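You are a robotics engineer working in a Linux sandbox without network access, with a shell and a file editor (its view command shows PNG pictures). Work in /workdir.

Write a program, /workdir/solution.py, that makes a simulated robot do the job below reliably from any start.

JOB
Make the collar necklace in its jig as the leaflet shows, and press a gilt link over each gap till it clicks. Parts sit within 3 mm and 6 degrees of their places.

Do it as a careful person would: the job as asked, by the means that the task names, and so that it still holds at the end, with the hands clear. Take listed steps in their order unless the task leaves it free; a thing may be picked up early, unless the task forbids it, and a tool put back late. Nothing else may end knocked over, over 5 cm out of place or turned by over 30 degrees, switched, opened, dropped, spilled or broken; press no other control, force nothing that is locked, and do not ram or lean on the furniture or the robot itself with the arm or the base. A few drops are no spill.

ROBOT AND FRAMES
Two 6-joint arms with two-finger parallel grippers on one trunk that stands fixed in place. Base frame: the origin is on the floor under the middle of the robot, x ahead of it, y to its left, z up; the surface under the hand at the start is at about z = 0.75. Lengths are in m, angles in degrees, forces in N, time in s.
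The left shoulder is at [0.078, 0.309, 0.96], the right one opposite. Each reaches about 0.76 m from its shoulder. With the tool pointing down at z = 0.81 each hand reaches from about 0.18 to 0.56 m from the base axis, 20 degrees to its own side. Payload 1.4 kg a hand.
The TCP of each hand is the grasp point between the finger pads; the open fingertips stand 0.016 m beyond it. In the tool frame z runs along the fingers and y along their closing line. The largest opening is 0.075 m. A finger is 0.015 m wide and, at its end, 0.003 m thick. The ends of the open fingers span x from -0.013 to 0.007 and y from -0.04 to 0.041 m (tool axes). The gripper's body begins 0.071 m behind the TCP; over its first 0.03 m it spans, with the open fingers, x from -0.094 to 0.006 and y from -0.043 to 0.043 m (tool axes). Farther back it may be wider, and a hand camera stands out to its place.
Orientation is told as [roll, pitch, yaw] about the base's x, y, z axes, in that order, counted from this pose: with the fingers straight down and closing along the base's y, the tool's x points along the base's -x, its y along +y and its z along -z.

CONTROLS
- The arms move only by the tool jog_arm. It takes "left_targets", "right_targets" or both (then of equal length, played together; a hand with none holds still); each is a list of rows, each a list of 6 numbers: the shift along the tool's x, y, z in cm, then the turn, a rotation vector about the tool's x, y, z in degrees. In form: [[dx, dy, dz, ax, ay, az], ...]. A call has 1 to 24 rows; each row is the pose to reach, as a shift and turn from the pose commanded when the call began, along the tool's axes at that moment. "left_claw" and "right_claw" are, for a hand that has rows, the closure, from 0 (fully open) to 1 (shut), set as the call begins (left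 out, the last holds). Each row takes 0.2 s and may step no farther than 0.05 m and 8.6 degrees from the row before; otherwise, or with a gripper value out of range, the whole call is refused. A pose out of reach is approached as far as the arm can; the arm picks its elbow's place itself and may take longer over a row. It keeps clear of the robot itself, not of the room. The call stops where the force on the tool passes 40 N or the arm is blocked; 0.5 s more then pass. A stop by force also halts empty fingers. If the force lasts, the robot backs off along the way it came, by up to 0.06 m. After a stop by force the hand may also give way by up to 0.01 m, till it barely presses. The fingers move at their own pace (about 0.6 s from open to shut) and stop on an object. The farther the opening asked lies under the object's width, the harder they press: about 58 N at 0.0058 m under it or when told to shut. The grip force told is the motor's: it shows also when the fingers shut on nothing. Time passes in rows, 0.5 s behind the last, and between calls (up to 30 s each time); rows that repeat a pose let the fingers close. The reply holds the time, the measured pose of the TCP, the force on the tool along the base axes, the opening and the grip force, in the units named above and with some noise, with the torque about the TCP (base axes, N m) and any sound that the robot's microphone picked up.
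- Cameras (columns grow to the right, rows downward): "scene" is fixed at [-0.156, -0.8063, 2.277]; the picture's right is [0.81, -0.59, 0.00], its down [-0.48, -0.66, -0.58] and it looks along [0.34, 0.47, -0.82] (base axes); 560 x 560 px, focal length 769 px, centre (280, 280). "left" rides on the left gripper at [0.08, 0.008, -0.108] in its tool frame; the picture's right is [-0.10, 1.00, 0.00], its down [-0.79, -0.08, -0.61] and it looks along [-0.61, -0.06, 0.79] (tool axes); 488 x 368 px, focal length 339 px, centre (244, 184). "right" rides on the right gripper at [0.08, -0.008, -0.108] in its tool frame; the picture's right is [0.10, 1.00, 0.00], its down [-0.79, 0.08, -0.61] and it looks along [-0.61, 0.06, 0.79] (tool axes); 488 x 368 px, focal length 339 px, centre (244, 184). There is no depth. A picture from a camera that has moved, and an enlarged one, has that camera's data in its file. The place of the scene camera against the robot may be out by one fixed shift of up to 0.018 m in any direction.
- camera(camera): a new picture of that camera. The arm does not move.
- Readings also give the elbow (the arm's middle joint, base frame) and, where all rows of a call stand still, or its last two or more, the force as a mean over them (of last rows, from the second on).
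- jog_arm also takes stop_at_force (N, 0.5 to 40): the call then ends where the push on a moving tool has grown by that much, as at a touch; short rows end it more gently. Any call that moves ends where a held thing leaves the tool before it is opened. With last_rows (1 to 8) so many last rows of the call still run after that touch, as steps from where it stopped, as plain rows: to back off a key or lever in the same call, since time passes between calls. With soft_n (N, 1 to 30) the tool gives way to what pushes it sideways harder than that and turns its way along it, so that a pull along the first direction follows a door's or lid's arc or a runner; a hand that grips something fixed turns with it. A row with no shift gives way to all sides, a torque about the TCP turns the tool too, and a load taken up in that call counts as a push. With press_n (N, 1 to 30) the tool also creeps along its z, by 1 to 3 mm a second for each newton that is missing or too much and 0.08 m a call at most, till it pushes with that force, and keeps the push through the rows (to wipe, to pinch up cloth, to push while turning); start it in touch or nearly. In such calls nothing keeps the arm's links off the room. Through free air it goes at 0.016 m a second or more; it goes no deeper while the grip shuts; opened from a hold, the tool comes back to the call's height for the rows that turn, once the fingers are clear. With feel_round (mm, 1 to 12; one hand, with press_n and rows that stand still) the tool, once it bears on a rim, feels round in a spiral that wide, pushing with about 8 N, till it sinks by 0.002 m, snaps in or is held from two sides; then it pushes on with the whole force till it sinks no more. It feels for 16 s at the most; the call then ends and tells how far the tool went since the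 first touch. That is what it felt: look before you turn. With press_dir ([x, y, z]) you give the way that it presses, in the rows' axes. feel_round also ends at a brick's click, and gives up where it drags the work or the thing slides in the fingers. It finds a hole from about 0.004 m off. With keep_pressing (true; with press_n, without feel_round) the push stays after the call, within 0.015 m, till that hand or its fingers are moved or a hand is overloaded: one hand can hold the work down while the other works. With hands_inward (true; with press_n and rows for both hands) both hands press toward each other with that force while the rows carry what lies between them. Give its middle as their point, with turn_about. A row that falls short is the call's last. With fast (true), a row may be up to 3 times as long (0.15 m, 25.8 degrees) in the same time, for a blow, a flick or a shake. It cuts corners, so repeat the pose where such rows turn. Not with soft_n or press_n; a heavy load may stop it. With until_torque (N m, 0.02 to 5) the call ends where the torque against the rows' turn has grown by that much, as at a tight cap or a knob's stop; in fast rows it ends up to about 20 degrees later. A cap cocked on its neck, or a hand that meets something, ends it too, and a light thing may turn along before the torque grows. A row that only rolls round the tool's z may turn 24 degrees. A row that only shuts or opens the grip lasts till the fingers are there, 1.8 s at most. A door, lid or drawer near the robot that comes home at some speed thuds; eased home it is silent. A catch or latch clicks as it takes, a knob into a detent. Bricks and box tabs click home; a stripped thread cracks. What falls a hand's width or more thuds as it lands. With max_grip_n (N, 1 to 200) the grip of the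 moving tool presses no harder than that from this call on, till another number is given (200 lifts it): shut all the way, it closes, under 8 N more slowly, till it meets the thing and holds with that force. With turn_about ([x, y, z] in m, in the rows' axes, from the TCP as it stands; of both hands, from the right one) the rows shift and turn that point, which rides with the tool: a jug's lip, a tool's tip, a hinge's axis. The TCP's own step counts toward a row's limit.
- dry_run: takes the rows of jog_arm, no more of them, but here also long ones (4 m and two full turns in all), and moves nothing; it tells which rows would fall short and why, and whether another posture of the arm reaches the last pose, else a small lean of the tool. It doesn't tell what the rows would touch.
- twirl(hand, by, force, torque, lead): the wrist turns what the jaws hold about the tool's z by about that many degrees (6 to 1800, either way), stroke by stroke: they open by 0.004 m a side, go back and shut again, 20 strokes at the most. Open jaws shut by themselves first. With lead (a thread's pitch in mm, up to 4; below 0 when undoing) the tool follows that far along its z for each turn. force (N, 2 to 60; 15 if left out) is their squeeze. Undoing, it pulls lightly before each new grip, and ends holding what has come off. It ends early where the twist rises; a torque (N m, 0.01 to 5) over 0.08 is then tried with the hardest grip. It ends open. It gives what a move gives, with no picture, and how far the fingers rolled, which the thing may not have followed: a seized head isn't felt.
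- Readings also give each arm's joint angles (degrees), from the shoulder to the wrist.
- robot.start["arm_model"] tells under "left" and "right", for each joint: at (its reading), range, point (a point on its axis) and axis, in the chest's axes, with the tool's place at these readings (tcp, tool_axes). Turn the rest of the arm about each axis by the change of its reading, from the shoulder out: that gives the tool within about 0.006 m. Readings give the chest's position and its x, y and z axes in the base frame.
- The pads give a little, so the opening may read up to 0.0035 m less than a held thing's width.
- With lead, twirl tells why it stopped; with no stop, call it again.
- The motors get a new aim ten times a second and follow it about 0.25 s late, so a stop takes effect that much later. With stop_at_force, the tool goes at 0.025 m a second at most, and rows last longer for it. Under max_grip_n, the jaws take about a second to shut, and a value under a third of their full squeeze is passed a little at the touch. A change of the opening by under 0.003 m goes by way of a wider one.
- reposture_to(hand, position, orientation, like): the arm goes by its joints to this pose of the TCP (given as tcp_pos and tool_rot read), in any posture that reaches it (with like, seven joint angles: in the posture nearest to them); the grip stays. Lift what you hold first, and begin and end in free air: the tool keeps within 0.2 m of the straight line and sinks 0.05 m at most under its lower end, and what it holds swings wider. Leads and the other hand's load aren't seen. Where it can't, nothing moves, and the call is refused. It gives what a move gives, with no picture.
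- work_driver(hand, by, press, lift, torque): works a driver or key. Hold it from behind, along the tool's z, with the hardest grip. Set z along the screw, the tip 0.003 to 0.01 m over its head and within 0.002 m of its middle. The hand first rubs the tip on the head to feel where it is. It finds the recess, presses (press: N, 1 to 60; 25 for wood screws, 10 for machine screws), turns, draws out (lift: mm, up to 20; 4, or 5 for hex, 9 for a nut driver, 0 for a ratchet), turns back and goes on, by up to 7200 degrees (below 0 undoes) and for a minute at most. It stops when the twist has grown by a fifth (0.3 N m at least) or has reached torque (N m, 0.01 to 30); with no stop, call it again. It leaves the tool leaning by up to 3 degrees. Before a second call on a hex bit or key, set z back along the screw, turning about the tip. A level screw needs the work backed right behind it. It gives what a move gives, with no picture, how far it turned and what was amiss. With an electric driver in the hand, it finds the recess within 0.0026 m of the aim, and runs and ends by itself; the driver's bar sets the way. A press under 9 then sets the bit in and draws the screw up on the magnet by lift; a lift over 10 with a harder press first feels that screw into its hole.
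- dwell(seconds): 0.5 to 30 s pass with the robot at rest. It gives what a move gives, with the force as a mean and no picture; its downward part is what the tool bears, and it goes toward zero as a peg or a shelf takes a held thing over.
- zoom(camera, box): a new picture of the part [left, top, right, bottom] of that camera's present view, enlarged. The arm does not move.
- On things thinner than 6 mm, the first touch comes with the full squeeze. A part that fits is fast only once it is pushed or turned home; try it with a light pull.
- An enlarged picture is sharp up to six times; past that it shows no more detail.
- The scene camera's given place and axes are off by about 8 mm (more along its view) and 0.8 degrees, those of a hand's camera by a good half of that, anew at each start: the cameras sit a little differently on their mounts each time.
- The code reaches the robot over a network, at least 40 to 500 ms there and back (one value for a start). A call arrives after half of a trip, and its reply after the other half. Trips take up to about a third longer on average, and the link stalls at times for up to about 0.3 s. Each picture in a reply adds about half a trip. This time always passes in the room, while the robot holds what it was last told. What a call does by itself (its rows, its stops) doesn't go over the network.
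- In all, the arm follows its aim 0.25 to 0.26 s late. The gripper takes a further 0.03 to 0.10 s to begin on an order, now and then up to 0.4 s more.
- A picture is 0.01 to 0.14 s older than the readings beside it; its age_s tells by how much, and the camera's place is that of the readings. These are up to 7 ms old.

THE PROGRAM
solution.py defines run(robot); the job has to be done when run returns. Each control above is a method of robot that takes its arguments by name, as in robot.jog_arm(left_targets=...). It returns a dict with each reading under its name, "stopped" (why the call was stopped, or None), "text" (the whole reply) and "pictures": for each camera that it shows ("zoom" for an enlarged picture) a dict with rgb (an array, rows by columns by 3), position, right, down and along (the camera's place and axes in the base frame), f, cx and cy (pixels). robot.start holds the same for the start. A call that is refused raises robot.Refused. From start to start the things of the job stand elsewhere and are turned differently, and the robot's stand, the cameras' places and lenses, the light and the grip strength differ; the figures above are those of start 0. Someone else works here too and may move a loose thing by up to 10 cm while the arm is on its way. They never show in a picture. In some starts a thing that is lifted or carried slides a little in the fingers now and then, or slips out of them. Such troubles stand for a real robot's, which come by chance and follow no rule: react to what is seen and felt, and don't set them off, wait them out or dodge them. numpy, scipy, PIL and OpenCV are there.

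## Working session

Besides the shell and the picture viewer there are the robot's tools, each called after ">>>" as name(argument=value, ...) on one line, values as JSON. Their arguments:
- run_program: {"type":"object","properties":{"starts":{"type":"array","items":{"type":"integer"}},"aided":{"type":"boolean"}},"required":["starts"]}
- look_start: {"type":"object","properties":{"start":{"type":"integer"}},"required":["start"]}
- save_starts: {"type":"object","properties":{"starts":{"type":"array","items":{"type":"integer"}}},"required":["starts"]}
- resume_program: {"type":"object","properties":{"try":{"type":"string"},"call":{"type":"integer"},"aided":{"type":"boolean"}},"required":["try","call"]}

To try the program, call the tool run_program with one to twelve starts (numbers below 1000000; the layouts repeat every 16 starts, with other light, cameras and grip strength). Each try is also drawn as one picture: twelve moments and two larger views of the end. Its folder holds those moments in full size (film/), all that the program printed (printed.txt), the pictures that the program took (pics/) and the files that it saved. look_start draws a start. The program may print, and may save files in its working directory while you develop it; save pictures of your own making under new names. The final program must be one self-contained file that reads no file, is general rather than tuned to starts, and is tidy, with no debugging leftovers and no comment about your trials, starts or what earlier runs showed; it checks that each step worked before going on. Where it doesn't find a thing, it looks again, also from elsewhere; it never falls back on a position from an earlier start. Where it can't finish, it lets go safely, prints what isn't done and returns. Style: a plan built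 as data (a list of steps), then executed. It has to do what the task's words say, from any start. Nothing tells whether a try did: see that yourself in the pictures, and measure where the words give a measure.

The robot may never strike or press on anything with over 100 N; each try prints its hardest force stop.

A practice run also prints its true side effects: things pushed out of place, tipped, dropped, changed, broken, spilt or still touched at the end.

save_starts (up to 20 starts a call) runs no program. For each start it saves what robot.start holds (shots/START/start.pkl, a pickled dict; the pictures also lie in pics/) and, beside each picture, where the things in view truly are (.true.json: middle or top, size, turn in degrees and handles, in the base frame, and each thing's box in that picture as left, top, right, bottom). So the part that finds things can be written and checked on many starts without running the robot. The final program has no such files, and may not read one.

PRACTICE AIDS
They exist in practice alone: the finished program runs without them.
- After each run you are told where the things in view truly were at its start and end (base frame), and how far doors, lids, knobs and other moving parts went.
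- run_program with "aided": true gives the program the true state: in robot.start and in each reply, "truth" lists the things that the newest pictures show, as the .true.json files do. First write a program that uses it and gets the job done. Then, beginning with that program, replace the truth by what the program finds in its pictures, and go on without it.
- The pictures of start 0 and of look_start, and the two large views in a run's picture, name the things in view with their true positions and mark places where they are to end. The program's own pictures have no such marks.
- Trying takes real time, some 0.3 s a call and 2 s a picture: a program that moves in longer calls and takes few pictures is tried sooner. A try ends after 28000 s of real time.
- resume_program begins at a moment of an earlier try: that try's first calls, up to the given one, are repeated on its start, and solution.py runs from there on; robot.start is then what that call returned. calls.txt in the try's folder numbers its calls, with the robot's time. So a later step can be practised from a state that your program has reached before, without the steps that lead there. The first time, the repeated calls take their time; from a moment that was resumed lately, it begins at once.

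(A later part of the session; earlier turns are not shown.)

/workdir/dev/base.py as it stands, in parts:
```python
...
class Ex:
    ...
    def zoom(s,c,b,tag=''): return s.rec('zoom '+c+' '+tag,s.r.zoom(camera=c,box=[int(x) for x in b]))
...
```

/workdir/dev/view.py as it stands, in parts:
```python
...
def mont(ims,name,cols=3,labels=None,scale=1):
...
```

>>> run_program(starts=[200,201,202,203,204,205,206,207,208,209,210,211])

```text
start 200: the program ran to its end; ended at 1683 s after 809 calls; force stops 0; side effects: none; picture: runs/030_start200/film.png
truly, at the start (base frame, m): centre plaque middle [0.297, -0.185, 0.763], turned 16.0 degrees; painted plaque middle [0.432, 0.409, 0.763], turned -180.0 degrees; painted plaque middle [0.55, 0.312, 0.763], turned -1.0 degrees; painted plaque middle [0.288, 0.361, 0.763], turned -9.0 degrees; painted plaque middle [0.509, 0.246, 0.763], turned -57.0 degrees; painted plaque middle [0.313, 0.276, 0.763], turned -132.0 degrees; painted plaque middle [0.43, 0.315, 0.763], turned -103.0 degrees; painted plaque middle [0.51, 0.43, 0.762], turned -61.0 degrees; painted plaque middle [0.576, 0.385, 0.763], turned -84.0 degrees; gilt link middle [0.563, -0.314, 0.766], turned 12.0 degrees; gilt link middle [0.626, -0.16, 0.758], turned -177.0 degrees; gilt link middle [0.606, -0.281, 0.764], turned -144.0 degrees; gilt link middle [0.34, -0.258, 0.766], turned 29.0 degrees; gilt link middle [0.502, -0.357, 0.758], turned -115.0 degrees; gilt link middle [0.377, -0.197, 0.766], turned -137.0 degrees; gilt link middle [0.331, -0.339, 0.758], turned -175.0 degrees
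truly, at the end (base frame, m): centre plaque middle [0.372, 0.051, 0.775], turned 90.0 degrees; painted plaque middle [0.402, 0.101, 0.775], turned 50.0 degrees; painted plaque middle [0.448, -0.028, 0.775], turned 170.0 degrees; painted plaque middle [0.502, 0.119, 0.775], turned -30.0 degrees; painted plaque middle [0.537, 0.077, 0.775], turned -70.0 degrees; painted plaque middle [0.536, 0.023, 0.775], turned -110.0 degrees; painted plaque middle [0.502, -0.018, 0.775], turned -150.0 degrees; painted plaque middle [0.449, 0.128, 0.775], turned 11.0 degrees; painted plaque middle [0.402, 0.0, 0.775], turned 129.0 degrees; gilt link middle [0.539, 0.05, 0.783], turned -70.0 degrees; gilt link middle [0.52, 0.001, 0.783], turned 69.0 degrees; gilt link middle [0.476, -0.024, 0.783], turned -150.0 degrees; gilt link middle [0.391, 0.077, 0.783], turned -89.0 degrees; gilt link middle [0.424, -0.016, 0.783], turned 170.0 degrees; gilt link middle [0.521, 0.099, 0.783], turned -31.0 degrees; gilt link middle [0.391, 0.025, 0.783], turned -51.0 degrees
Done: nine plaques lie in their pockets and nine links have clicked.

start 201: the program ran to its end; ended at 1582 s after 691 calls; force stops 0; side effects: none; picture: runs/030_start201/film.png
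truly, at the start (base frame, m): centre plaque middle [0.21, -0.346, 0.763], turned -91.0 degrees; painted plaque middle [0.28, 0.331, 0.761], turned -90.0 degrees; painted plaque middle [0.447, 0.14, 0.763], turned 90.0 degrees; painted plaque middle [0.367, 0.328, 0.762], turned -102.0 degrees; painted plaque middle [0.214, 0.284, 0.763], turned -148.0 degrees; painted plaque middle [0.187, 0.153, 0.763], turned -111.0 degrees; painted plaque middle [0.384, 0.167, 0.763], turned -60.0 degrees; painted plaque middle [0.243, 0.14, 0.763], turned 90.0 degrees; painted plaque middle [0.48, 0.334, 0.76], turned 171.0 degrees; gilt link middle [0.41, -0.238, 0.766], turned 101.0 degrees; gilt link middle [0.464, -0.411, 0.766], turned -177.0 degrees; gilt link middle [0.313, -0.437, 0.758], turned 81.0 degrees; gilt link middle [0.275, -0.218, 0.766], turned -80.0 degrees; gilt link middle [0.283, -0.386, 0.766], turned -71.0 degrees; gilt link middle [0.212, -0.184, 0.766], turned -90.0 degrees; gilt link middle [0.38, -0.433, 0.756], turned 15.0 degrees
truly, at the end (base frame, m): centre plaque middle [0.271, -0.049, 0.775], turned 89.0 degrees; painted plaque middle [0.301, 0.002, 0.775], turned 50.0 degrees; painted plaque middle [0.349, 0.029, 0.775], turned 10.0 degrees; painted plaque middle [0.401, -0.118, 0.775], turned -151.0 degrees; painted plaque middle [0.436, -0.076, 0.775], turned -110.0 degrees; painted plaque middle [0.436, -0.022, 0.775], turned -70.0 degrees; painted plaque middle [0.401, 0.019, 0.775], turned -31.0 degrees; painted plaque middle [0.347, -0.127, 0.775], turned 170.0 degrees; painted plaque middle [0.301, -0.1, 0.775], turned 130.0 degrees; gilt link middle [0.324, 0.017, 0.783], turned -131.0 degrees; gilt link middle [0.375, 0.026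, 0.783], turned 9.0 degrees; gilt link middle [0.29, -0.023, 0.783], turned -90.0 degrees; gilt link middle [0.42, -0.001, 0.783], turned 150.0 degrees; gilt link middle [0.419, -0.098, 0.783], turned -110.0 degrees; gilt link middle [0.438, -0.049, 0.783], turned -70.0 degrees; gilt link middle [0.323, -0.115, 0.783], turned -10.0 degrees
Done: nine plaques lie in their pockets and nine links have clicked.

start 202: the program ran to its end; ended at 1434 s after 700 calls; force stops 0; side effects: none; picture: runs/030_start202/film.png
truly, at the start (base frame, m): centre plaque middle [0.267, -0.245, 0.763], turned 115.0 degrees; painted plaque middle [0.366, 0.381, 0.761], turned 100.0 degrees; painted plaque middle [0.497, 0.228, 0.763], turned -154.0 degrees; painted plaque middle [0.277, 0.377, 0.762], turned 82.0 degrees; painted plaque middle [0.258, 0.294, 0.763], turned 146.0 degrees; painted plaque middle [0.402, 0.306, 0.763], turned 3.0 degrees; painted plaque middle [0.241, 0.206, 0.763], turned 84.0 degrees; painted plaque middle [0.241, 0.11, 0.763], turned -2.0 degrees; painted plaque middle [0.5, 0.328, 0.763], turned 159.0 degrees; gilt link middle [0.563, -0.318, 0.758], turned 99.0 degrees; gilt link middle [0.577, -0.218, 0.758], turned -25.0 degrees; gilt link middle [0.484, -0.396, 0.758], turned 139.0 degrees; gilt link middle [0.404, -0.218, 0.766], turned 68.0 degrees; gilt link middle [0.27, -0.154, 0.766], turned -158.0 degrees; gilt link middle [0.26, -0.082, 0.766], turned 82.0 degrees; gilt link middle [0.381, -0.18, 0.768], turned -70.0 degrees
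truly, at the end (base frame, m): centre plaque middle [0.321, 0.001, 0.775], turned 90.0 degrees; painted plaque middle [0.351, 0.052, 0.775], turned 50.0 degrees; painted plaque middle [0.398, -0.077, 0.775], turned 169.0 degrees; painted plaque middle [0.451, 0.069, 0.775], turned -30.0 degrees; painted plaque middle [0.485, -0.026, 0.775], turned -110.0 degrees; painted plaque middle [0.486, 0.028, 0.775], turned -70.0 degrees; painted plaque middle [0.451, -0.068, 0.775], turned -150.0 degrees; painted plaque middle [0.398, 0.079, 0.775], turned 9.0 degrees; painted plaque middle [0.351, -0.05, 0.775], turned 130.0 degrees; gilt link middle [0.374, 0.067, 0.783], turned -130.0 degrees; gilt link middle [0.374, -0.064, 0.783], turned -10.0 degrees; gilt link middle [0.341, 0.027, 0.783], turned 90.0 degrees; gilt link middle [0.341, -0.025, 0.783], turned -50.0 degrees; gilt link middle [0.47, 0.05, 0.783], turned 151.0 degrees; gilt link middle [0.425, -0.074, 0.783], turned -150.0 degrees; gilt link middle [0.488, 0.001, 0.783], turned -70.0 degrees
Done: nine plaques lie in their pockets and nine links have clicked.

start 203: the program ran to its end; ended at 2086 s after 907 calls; force stops 0; side effects: none; picture: runs/030_start203/film.png
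truly, at the start (base frame, m): centre plaque middle [0.347, -0.136, 0.763], turned 164.0 degrees; painted plaque middle [0.389, 0.417, 0.763], turned 82.0 degrees; painted plaque middle [0.597, 0.24, 0.763], turned 90.0 degrees; painted plaque middle [0.337, 0.127, 0.763], turned -54.0 degrees; painted plaque middle [0.385, 0.318, 0.763], turned 70.0 degrees; painted plaque middle [0.566, 0.414, 0.763], turned 26.0 degrees; painted plaque middle [0.49, 0.334, 0.763], turned 33.0 degrees; painted plaque middle [0.339, 0.218, 0.763], turned 67.0 degrees; painted plaque middle [0.597, 0.34, 0.763], turned 90.0 degrees; gilt link middle [0.623, -0.223, 0.767], turned 14.0 degrees; gilt link middle [0.589, -0.295, 0.764], turned -46.0 degrees; gilt link middle [0.669, -0.182, 0.758], turned -3.0 degrees; gilt link middle [0.322, 0.045, 0.758], turned 111.0 degrees; gilt link middle [0.57, -0.351, 0.758], turned -131.0 degrees; gilt link middle [0.52, -0.106, 0.766], turned -91.0 degrees; gilt link middle [0.452, -0.134, 0.764], turned -113.0 degrees
truly, at the end (base frame, m): centre plaque middle [0.422, 0.051, 0.775], turned 90.0 degrees; painted plaque middle [0.452, 0.102, 0.775], turned 50.0 degrees; painted plaque middle [0.498, -0.027, 0.775], turned 170.0 degrees; painted plaque middle [0.551, -0.018, 0.775], turned -150.0 degrees; painted plaque middle [0.586, 0.023, 0.775], turned -110.0 degrees; painted plaque middle [0.586, 0.077, 0.775], turned -70.0 degrees; painted plaque middle [0.552, 0.119, 0.775], turned -31.0 degrees; painted plaque middle [0.499, 0.128, 0.775], turned 10.0 degrees; painted plaque middle [0.451, 0.0, 0.775], turned 129.0 degrees; gilt link middle [0.57, 0.001, 0.783], turned 70.0 degrees; gilt link middle [0.474, -0.015, 0.783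], turned -10.0 degrees; gilt link middle [0.57, 0.099, 0.783], turned 150.0 degrees; gilt link middle [0.474, 0.117, 0.783], turned 49.0 degrees; gilt link middle [0.441, 0.077, 0.783], turned 89.0 degrees; gilt link middle [0.525, -0.024, 0.783], turned -150.0 degrees; gilt link middle [0.526, 0.125, 0.783], turned -169.0 degrees
lay blue 60: the part does not sit in its place
Done: nine plaques lie in their pockets and nine links have clicked.

start 204: the program ran to its end; ended at 1323 s after 749 calls; force stops 0; side effects: none; picture: runs/030_start204/film.png
truly, at the start (base frame, m): centre plaque middle [0.316, -0.18, 0.763], turned 98.0 degrees; painted plaque middle [0.288, 0.377, 0.763], turned 117.0 degrees; painted plaque middle [0.547, 0.247, 0.763], turned -96.0 degrees; painted plaque middle [0.339, 0.261, 0.763], turned -145.0 degrees; painted plaque middle [0.474, 0.383, 0.763], turned -60.0 degrees; painted plaque middle [0.432, 0.305, 0.763], turned -34.0 degrees; painted plaque middle [0.4, 0.415, 0.763], turned -89.0 degrees; painted plaque middle [0.292, 0.112, 0.763], turned 75.0 degrees; painted plaque middle [0.544, 0.377, 0.763], turned -95.0 degrees; gilt link middle [0.613, -0.235, 0.756], turned -130.0 degrees; gilt link middle [0.542, -0.136, 0.769], turned 62.0 degrees; gilt link middle [0.53, -0.304, 0.766], turned -27.0 degrees; gilt link middle [0.274, -0.066, 0.758], turned -84.0 degrees; gilt link middle [0.394, -0.197, 0.766], turned 62.0 degrees; gilt link middle [0.459, -0.353, 0.758], turned 124.0 degrees; gilt link middle [0.37, -0.104, 0.766], turned 176.0 degrees
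truly, at the end (base frame, m): centre plaque middle [0.372, 0.051, 0.775], turned 91.0 degrees; painted plaque middle [0.402, 0.102, 0.775], turned 50.0 degrees; painted plaque middle [0.449, 0.129, 0.775], turned 10.0 degrees; painted plaque middle [0.502, -0.017, 0.775], turned -150.0 degrees; painted plaque middle [0.537, 0.024, 0.775], turned -110.0 degrees; painted plaque middle [0.537, 0.078, 0.775], turned -70.0 degrees; painted plaque middle [0.502, 0.119, 0.775], turned -29.0 degrees; painted plaque middle [0.448, -0.027, 0.775], turned 170.0 degrees; painted plaque middle [0.402, 0.0, 0.775], turned 129.0 degrees; gilt link middle [0.424, -0.015, 0.783], turned -10.0 degrees; gilt link middle [0.476, 0.126, 0.783], turned 10.0 degrees; gilt link middle [0.521, 0.1, 0.783], turned -30.0 degrees; gilt link middle [0.475, -0.024, 0.783], turned -150.0 degrees; gilt link middle [0.538, 0.051, 0.783], turned 111.0 degrees; gilt link middle [0.391, 0.025, 0.783], turned -52.0 degrees; gilt link middle [0.391, 0.078, 0.783], turned 90.0 degrees
lay yellow 20: the part is no longer where it was
join link 160: the part has slid too far in the fingers
Done: nine plaques lie in their pockets and nine links have clicked.

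start 205: the program ran to its end; ended at 1733 s after 832 calls; force stops 0; side effects: none; picture: runs/030_start205/film.png
truly, at the start (base frame, m): centre plaque middle [0.317, -0.254, 0.763], turned 147.0 degrees; painted plaque middle [0.355, 0.373, 0.763], turned 84.0 degrees; painted plaque middle [0.538, 0.254, 0.763], turned 86.0 degrees; painted plaque middle [0.307, 0.256, 0.763], turned 15.0 degrees; painted plaque middle [0.429, 0.39, 0.76], turned -164.0 degrees; painted plaque middle [0.411, 0.19, 0.763], turned 90.0 degrees; painted plaque middle [0.479, 0.29, 0.763], turned 90.0 degrees; painted plaque middle [0.384, 0.291, 0.763], turned -88.0 degrees; painted plaque middle [0.512, 0.38, 0.761], turned -141.0 degrees; gilt link middle [0.626, -0.223, 0.758], turned 119.0 degrees; gilt link middle [0.638, -0.341, 0.758], turned -51.0 degrees; gilt link middle [0.266, -0.083, 0.758], turned 37.0 degrees; gilt link middle [0.344, -0.329, 0.766], turned -11.0 degrees; gilt link middle [0.306, -0.168, 0.766], turned -126.0 degrees; gilt link middle [0.293, -0.012, 0.766], turned 146.0 degrees; black project board middle [0.441, 0.0, 0.758], turned -90.0 degrees
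truly, at the end (base frame, m): centre plaque middle [0.371, 0.001, 0.775], turned 90.0 degrees; painted plaque middle [0.401, 0.051, 0.775], turned 50.0 degrees; painted plaque middle [0.447, -0.078, 0.775], turned 169.0 degrees; painted plaque middle [0.501, 0.068, 0.775], turned -31.0 degrees; painted plaque middle [0.535, -0.028, 0.775], turned -110.0 degrees; painted plaque middle [0.535, 0.026, 0.775], turned -71.0 degrees; painted plaque middle [0.5, -0.069, 0.775], turned -150.0 degrees; painted plaque middle [0.448, 0.078, 0.775], turned 9.0 degrees; painted plaque middle [0.4, -0.05, 0.775], turned 129.0 degrees; gilt link middle [0.473, -0.075, 0.783], turned -151.0 degrees; gilt link middle [0.537, -0.001, 0.783], turned 110.0 degrees; gilt link middle [0.475, 0.075, 0.783], turned 9.0 degrees; gilt link middle [0.39, -0.025, 0.783], turned -50.0 degrees; gilt link middle [0.519, -0.049, 0.783], turned 71.0 degrees; gilt link middle [0.519, 0.048, 0.783], turned 150.0 degrees; gilt link middle [0.423, 0.066, 0.783], turned 50.0 degrees
Done: nine plaques lie in their pockets and nine links have clicked.

start 206: the program ran to its end; ended at 1869 s after 949 calls; force stops 0; side effects: none; picture: runs/030_start206/film.png
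truly, at the start (base frame, m): centre plaque middle [0.421, -0.253, 0.763], turned 99.0 degrees; painted plaque middle [0.422, 0.128, 0.763], turned 129.0 degrees; painted plaque middle [0.597, 0.14, 0.763], turned 90.0 degrees; painted plaque middle [0.477, 0.339, 0.755], turned -2.0 degrees; painted plaque middle [0.524, 0.126, 0.763], turned 15.0 degrees; painted plaque middle [0.393, 0.247, 0.763], turned 88.0 degrees; painted plaque middle [0.331, 0.094, 0.762], turned 92.0 degrees; painted plaque middle [0.341, 0.292, 0.763], turned -89.0 degrees; painted plaque middle [0.628, 0.231, 0.763], turned -3.0 degrees; gilt link middle [0.687, -0.286, 0.758], turned -136.0 degrees; gilt link middle [0.608, -0.206, 0.768], turned -23.0 degrees; gilt link middle [0.638, -0.404, 0.766], turned 59.0 degrees; gilt link middle [0.541, -0.23, 0.768], turned -70.0 degrees; gilt link middle [0.451, -0.356, 0.766], turned 60.0 degrees; gilt link middle [0.318, -0.21, 0.758], turned -135.0 degrees; gilt link middle [0.566, -0.377, 0.766], turned -175.0 degrees
truly, at the end (base frame, m): centre plaque middle [0.42, -0.051, 0.775], turned 90.0 degrees; painted plaque middle [0.45, 0.0, 0.775], turned 50.0 degrees; painted plaque middle [0.497, -0.128, 0.775], turned 170.0 degrees; painted plaque middle [0.551, -0.119, 0.775], turned -150.0 degrees; painted plaque middle [0.585, -0.023, 0.775], turned -69.0 degrees; painted plaque middle [0.585, -0.077, 0.775], turned -110.0 degrees; painted plaque middle [0.55, 0.018, 0.775], turned -31.0 degrees; painted plaque middle [0.497, 0.028, 0.775], turned 11.0 degrees; painted plaque middle [0.451, -0.101, 0.775], turned 130.0 degrees; gilt link middle [0.524, -0.125, 0.783], turned -150.0 degrees; gilt link middle [0.524, 0.025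, 0.783], turned 10.0 degrees; gilt link middle [0.587, -0.05, 0.783], turned 111.0 degrees; gilt link middle [0.568, -0.001, 0.783], turned -30.0 degrees; gilt link middle [0.473, 0.015, 0.783], turned -130.0 degrees; gilt link middle [0.473, -0.116, 0.783], turned 170.0 degrees; gilt link middle [0.569, -0.099, 0.783], turned -110.0 degrees
Done: nine plaques lie in their pockets and nine links have clicked.

start 207: the program ran to its end; ended at 1504 s after 803 calls; force stops 0; side effects: none; picture: runs/030_start207/film.png
truly, at the start (base frame, m): centre plaque middle [0.336, -0.299, 0.763], turned 56.0 degrees; painted plaque middle [0.374, 0.313, 0.763], turned 128.0 degrees; painted plaque middle [0.547, 0.14, 0.763], turned 90.0 degrees; painted plaque middle [0.476, 0.313, 0.763], turned -5.0 degrees; painted plaque middle [0.472, 0.241, 0.763], turned 97.0 degrees; painted plaque middle [0.411, 0.14, 0.763], turned 90.0 degrees; painted plaque middle [0.316, 0.23, 0.763], turned -82.0 degrees; painted plaque middle [0.29, 0.098, 0.763], turned 98.0 degrees; painted plaque middle [0.547, 0.24, 0.763], turned 90.0 degrees; gilt link middle [0.617, -0.388, 0.758], turned 140.0 degrees; gilt link middle [0.612, -0.278, 0.758], turned 169.0 degrees; gilt link middle [0.54, -0.457, 0.758], turned 78.0 degrees; gilt link middle [0.401, -0.271, 0.764], turned 44.0 degrees; gilt link middle [0.476, -0.388, 0.766], turned 169.0 degrees; gilt link middle [0.424, -0.402, 0.766], turned 157.0 degrees; gilt link middle [0.292, 0.025, 0.766], turned 90.0 degrees
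truly, at the end (base frame, m): centre plaque middle [0.37, -0.049, 0.775], turned 89.0 degrees; painted plaque middle [0.4, 0.002, 0.775], turned 49.0 degrees; painted plaque middle [0.446, -0.127, 0.775], turned 170.0 degrees; painted plaque middle [0.5, -0.118, 0.775], turned -151.0 degrees; painted plaque middle [0.535, -0.023, 0.775], turned -70.0 degrees; painted plaque middle [0.535, -0.077, 0.775], turned -110.0 degrees; painted plaque middle [0.501, 0.019, 0.775], turned -30.0 degrees; painted plaque middle [0.448, 0.028, 0.775], turned 10.0 degrees; painted plaque middle [0.4, -0.1, 0.775], turned 130.0 degrees; gilt link middle [0.475, 0.025, 0.783], turned -170.0 degrees; gilt link middle [0.519, -0.001, 0.783], turned 150.0 degrees; gilt link middle [0.389, -0.075, 0.783], turned -50.0 degrees; gilt link middle [0.473, -0.124, 0.783], turned 30.0 degrees; gilt link middle [0.389, -0.023, 0.783], turned 90.0 degrees; gilt link middle [0.422, -0.115, 0.783], turned 170.0 degrees; gilt link middle [0.537, -0.05, 0.783], turned -70.0 degrees
Done: nine plaques lie in their pockets and nine links have clicked.

start 208: the program ran to its end; ended at 1512 s after 752 calls; force stops 0; side effects: none; picture: runs/030_start208/film.png
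truly, at the start (base frame, m): centre plaque middle [0.335, -0.347, 0.763], turned -108.0 degrees; painted plaque middle [0.397, 0.357, 0.763], turned -82.0 degrees; painted plaque middle [0.566, 0.23, 0.763], turned -95.0 degrees; painted plaque middle [0.296, 0.336, 0.763], turned -46.0 degrees; painted plaque middle [0.471, 0.211, 0.763], turned -101.0 degrees; painted plaque middle [0.411, 0.19, 0.763], turned 90.0 degrees; painted plaque middle [0.498, 0.335, 0.763], turned 36.0 degrees; painted plaque middle [0.327, 0.197, 0.763], turned -94.0 degrees; painted plaque middle [0.59, 0.368, 0.763], turned 97.0 degrees; gilt link middle [0.571, -0.235, 0.767], turned -19.0 degrees; gilt link middle [0.627, -0.252, 0.758], turned -97.0 degrees; gilt link middle [0.626, -0.283, 0.758], turned -156.0 degrees; gilt link middle [0.461, -0.227, 0.766], turned -61.0 degrees; gilt link middle [0.305, -0.165, 0.766], turned -122.0 degrees; gilt link middle [0.48, -0.299, 0.768], turned -173.0 degrees; gilt link middle [0.335, -0.233, 0.766], turned 169.0 degrees
truly, at the end (base frame, m): centre plaque middle [0.371, 0.001, 0.775], turned 90.0 degrees; painted plaque middle [0.401, 0.052, 0.775], turned 49.0 degrees; painted plaque middle [0.448, -0.077, 0.775], turned 169.0 degrees; painted plaque middle [0.502, 0.069, 0.775], turned -30.0 degrees; painted plaque middle [0.536, 0.028, 0.775], turned -71.0 degrees; painted plaque middle [0.536, -0.027, 0.775], turned -110.0 degrees; painted plaque middle [0.501, -0.068, 0.775], turned -150.0 degrees; painted plaque middle [0.448, 0.079, 0.775], turned 11.0 degrees; painted plaque middle [0.401, -0.049, 0.775], turned 130.0 degrees; gilt link middle [0.424, -0.064, 0.783], turned -10.0 degrees; gilt link middle [0.52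, -0.048, 0.783], turned -111.0 degrees; gilt link middle [0.39, -0.024, 0.783], turned 130.0 degrees; gilt link middle [0.538, 0.001, 0.783], turned -70.0 degrees; gilt link middle [0.39, 0.027, 0.783], turned -90.0 degrees; gilt link middle [0.52, 0.05, 0.783], turned 150.0 degrees; gilt link middle [0.424, 0.067, 0.783], turned -130.0 degrees
join link -120: the part is no longer where it was
Done: nine plaques lie in their pockets and nine links have clicked.

start 209: the program ran to its end; ended at 1915 s after 973 calls; force stops 0; side effects: none; picture: runs/030_start209/film.png
truly, at the start (base frame, m): centre plaque middle [0.318, -0.339, 0.763], turned -166.0 degrees; painted plaque middle [0.417, 0.316, 0.763], turned -105.0 degrees; painted plaque middle [0.566, 0.312, 0.763], turned -22.0 degrees; painted plaque middle [0.294, 0.162, 0.763], turned 38.0 degrees; painted plaque middle [0.507, 0.136, 0.763], turned 103.0 degrees; painted plaque middle [0.305, 0.273, 0.763], turned -160.0 degrees; painted plaque middle [0.405, 0.124, 0.763], turned -42.0 degrees; painted plaque middle [0.29, 0.086, 0.763], turned -82.0 degrees; painted plaque middle [0.521, 0.221, 0.763], turned 125.0 degrees; gilt link middle [0.582, -0.282, 0.766], turned 8.0 degrees; gilt link middle [0.568, -0.406, 0.766], turned 20.0 degrees; gilt link middle [0.516, -0.28, 0.764], turned -155.0 degrees; gilt link middle [0.45, -0.333, 0.766], turned 126.0 degrees; gilt link middle [0.295, -0.259, 0.766], turned -37.0 degrees; gilt link middle [0.52, -0.429, 0.761], turned 56.0 degrees; gilt link middle [0.4, -0.267, 0.764], turned 99.0 degrees
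truly, at the end (base frame, m): centre plaque middle [0.371, -0.049, 0.775], turned 90.0 degrees; painted plaque middle [0.401, 0.002, 0.775], turned 50.0 degrees; painted plaque middle [0.448, -0.127, 0.775], turned 170.0 degrees; painted plaque middle [0.501, -0.118, 0.775], turned -150.0 degrees; painted plaque middle [0.536, -0.076, 0.775], turned -110.0 degrees; painted plaque middle [0.536, -0.022, 0.775], turned -70.0 degrees; painted plaque middle [0.501, 0.019, 0.775], turned -31.0 degrees; painted plaque middle [0.448, 0.029, 0.775], turned 9.0 degrees; painted plaque middle [0.402, -0.1, 0.775], turned 130.0 degrees; gilt link middle [0.52, -0.001, 0.783], turned -31.0 degrees; gilt link middle [0.475, 0.025, 0.783], turned -170.0 degrees; gilt link middle [0.52, -0.098, 0.783], turned -110.0 degrees; gilt link middle [0.424, 0.017, 0.783], turned -131.0 degrees; gilt link middle [0.538, -0.049, 0.783], turned 110.0 degrees; gilt link middle [0.391, -0.075, 0.783], turned 130.0 degrees; gilt link middle [0.475, -0.124, 0.783], turned 30.0 degrees
join link 120: the part is no longer where it was
Done: nine plaques lie in their pockets and nine links have clicked.

start 210: the program ran to its end; ended at 1962 s after 969 calls; force stops 0; side effects: none; picture: runs/030_start210/film.png
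truly, at the start (base frame, m): centre plaque middle [0.258, -0.36, 0.763], turned 1.0 degrees; painted plaque middle [0.238, 0.262, 0.763], turned -155.0 degrees; painted plaque middle [0.447, 0.09, 0.763], turned 90.0 degrees; painted plaque middle [0.281, 0.178, 0.763], turned 157.0 degrees; painted plaque middle [0.392, 0.177, 0.763], turned -138.0 degrees; painted plaque middle [0.311, 0.09, 0.763], turned 90.0 degrees; painted plaque middle [0.394, 0.279, 0.762], turned -35.0 degrees; painted plaque middle [0.179, -0.074, 0.761], turned -91.0 degrees; painted plaque middle [0.487, 0.248, 0.763], turned -112.0 degrees; gilt link middle [0.515, -0.355, 0.758], turned -45.0 degrees; gilt link middle [0.46, -0.459, 0.766], turned -75.0 degrees; gilt link middle [0.412, -0.367, 0.766], turned -90.0 degrees; gilt link middle [0.313, -0.499, 0.758], turned 124.0 degrees; gilt link middle [0.392, -0.454, 0.766], turned -162.0 degrees; gilt link middle [0.241, -0.424, 0.766], turned 41.0 degrees; gilt link middle [0.272, -0.273, 0.766], turned 10.0 degrees
truly, at the end (base frame, m): centre plaque middle [0.271, -0.099, 0.775], turned 90.0 degrees; painted plaque middle [0.302, -0.15, 0.775], turned 130.0 degrees; painted plaque middle [0.348, -0.021, 0.775], turned 11.0 degrees; painted plaque middle [0.402, -0.167, 0.775], turned -151.0 degrees; painted plaque middle [0.436, -0.072, 0.775], turned -69.0 degrees; painted plaque middle [0.401, -0.03, 0.775], turned -31.0 degrees; painted plaque middle [0.349, -0.177, 0.775], turned 170.0 degrees; painted plaque middle [0.301, -0.048, 0.775], turned 50.0 degrees; gilt link middle [0.438, -0.099, 0.783], turned -69.0 degrees; gilt link middle [0.324, -0.033, 0.783], turned 50.0 degrees; gilt link middle [0.42, -0.148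, 0.783], turned -110.0 degrees; gilt link middle [0.324, -0.165, 0.783], turned 169.0 degrees; gilt link middle [0.29, -0.073, 0.783], turned 90.0 degrees; gilt link middle [0.375, -0.173, 0.783], turned 30.0 degrees; gilt link middle [0.42, -0.05, 0.783], turned -30.0 degrees; gilt link middle [0.291, -0.125, 0.783], turned 130.0 degrees
join link -80: the part has slid too far in the fingers
Done: nine plaques lie in their pockets and nine links have clicked.

start 211: the program ran to its end; ended at 1542 s after 808 calls; force stops 0; side effects: none; picture: runs/030_start211/film.png
truly, at the start (base frame, m): centre plaque middle [0.466, -0.39, 0.76], turned 156.0 degrees; painted plaque middle [0.383, 0.381, 0.761], turned -73.0 degrees; painted plaque middle [0.612, 0.203, 0.763], turned -90.0 degrees; painted plaque middle [0.405, 0.282, 0.763], turned 42.0 degrees; painted plaque middle [0.331, 0.214, 0.762], turned -87.0 degrees; painted plaque middle [0.417, 0.192, 0.763], turned 21.0 degrees; painted plaque middle [0.535, 0.21, 0.763], turned 152.0 degrees; painted plaque middle [0.476, 0.3, 0.763], turned -104.0 degrees; painted plaque middle [0.588, 0.292, 0.763], turned 94.0 degrees; gilt link middle [0.601, -0.18, 0.768], turned -70.0 degrees; gilt link middle [0.693, -0.214, 0.758], turned 50.0 degrees; gilt link middle [0.692, -0.338, 0.758], turned -160.0 degrees; gilt link middle [0.491, -0.246, 0.768], turned 54.0 degrees; gilt link middle [0.519, -0.18, 0.766], turned 58.0 degrees; gilt link middle [0.431, -0.163, 0.766], turned -13.0 degrees; gilt link middle [0.391, -0.317, 0.766], turned 34.0 degrees
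truly, at the end (base frame, m): centre plaque middle [0.421, 0.001, 0.775], turned 89.0 degrees; painted plaque middle [0.452, 0.052, 0.775], turned 50.0 degrees; painted plaque middle [0.498, -0.077, 0.775], turned 169.0 degrees; painted plaque middle [0.552, 0.069, 0.775], turned -31.0 degrees; painted plaque middle [0.586, -0.027, 0.775], turned -110.0 degrees; painted plaque middle [0.586, 0.027, 0.775], turned -70.0 degrees; painted plaque middle [0.551, -0.068, 0.775], turned -150.0 degrees; painted plaque middle [0.499, 0.079, 0.775], turned 9.0 degrees; painted plaque middle [0.451, -0.049, 0.775], turned 130.0 degrees; gilt link middle [0.57, -0.049, 0.783], turned -111.0 degrees; gilt link middle [0.474, -0.065, 0.783], turned 169.0 degrees; gilt link middle [0.525, -0.074, 0.783], turned -150.0 degrees; gilt link middle [0.57, 0.049, 0.783], turned 149.0 degrees; gilt link middle [0.441, -0.024, 0.783], turned -50.0 degrees; gilt link middle [0.526, 0.075, 0.783], turned 9.0 degrees; gilt link middle [0.441, 0.027, 0.783], turned 89.0 degrees
Done: nine plaques lie in their pockets and nine links have clicked.
```

```bash
cd /workdir && cp -r src src_030 && cp solution.py solution_030.py && ls runs/030_start200 runs/030_start200/film && ls runs/030_start200/pics | tail -4 && tail -5 runs/030_start200/calls.txt | cut -c1-260 && python3 -c "
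from PIL import Image; import glob
for f in sorted(glob.glob('runs/030_start200/film/*'))[-4:]: print(f, Image.open(f).size if f.endswith(('png','jpg')) else '')"
```

```text
runs/030_start200:
calls.txt
film
film.png
pics
printed.txt
solution.py

runs/030_start200/film:
00_0s.png
01_56s.png
02_102s.png
03_170s.png
04_278s.png
05_389s.png
06_599s.png
07_778s.png
08_962s.png
09_1192s.png
10_1420s.png
11_1683s.png
856_zoom.json
856_zoom.png
859_zoom.json
859_zoom.png
805 1671.6 s jog_arm
806 1674.1 s jog_arm
807 1675.5 s jog_arm
808 1677.5 s jog_arm
809 1682.4 s jog_arm
runs/030_start200/film/08_962s.png (640, 400)
runs/030_start200/film/09_1192s.png (640, 400)
runs/030_start200/film/10_1420s.png (640, 400)
runs/030_start200/film/11_1683s.png (640, 400)
```

```bash
cd /workdir/dev && cat > fin.py <<'E'
import glob,sys,cv2,numpy as np,json
from view import mont
ims=[];lab=[]
for d in sorted(glob.glob(f'/workdir/runs/{sys.argv[1]}_*')):
    im=cv2.imread(sorted(glob.glob(d+'/film/*.png'))[-1])[...,::-1]
    hsv=cv2.cvtColor(np.ascontiguousarray(im),cv2.COLOR_RGB2HSV); m=((hsv[...,1]>150)&(hsv[...,2]>110)).astype(np.float32)
    m[:,:220]=0; m[:,420:]=0; m[:150]=0; m[290:]=0
    _,_,_,(x,y)=cv2.minMaxLoc(cv2.GaussianBlur(m,(0,0),35))
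    ims.append(cv2.resize(im[y-45:y+45,x-60:x+60],(320,240),interpolation=cv2.INTER_CUBIC)); lab.append(d[-3:]+' end')
    f=sorted(glob.glob(d+'/pics/*zoom.png'),key=lambda s:int(s.split('/')[-1].split('_')[0]))[-1]
    ims.append(cv2.resize(cv2.imread(f)[...,::-1],(320,240),interpolation=cv2.INTER_AREA)); lab.append('last link')
mont(ims,'a',4,lab,1)
E
python3 fin.py 030
```

```text
(no output)
```

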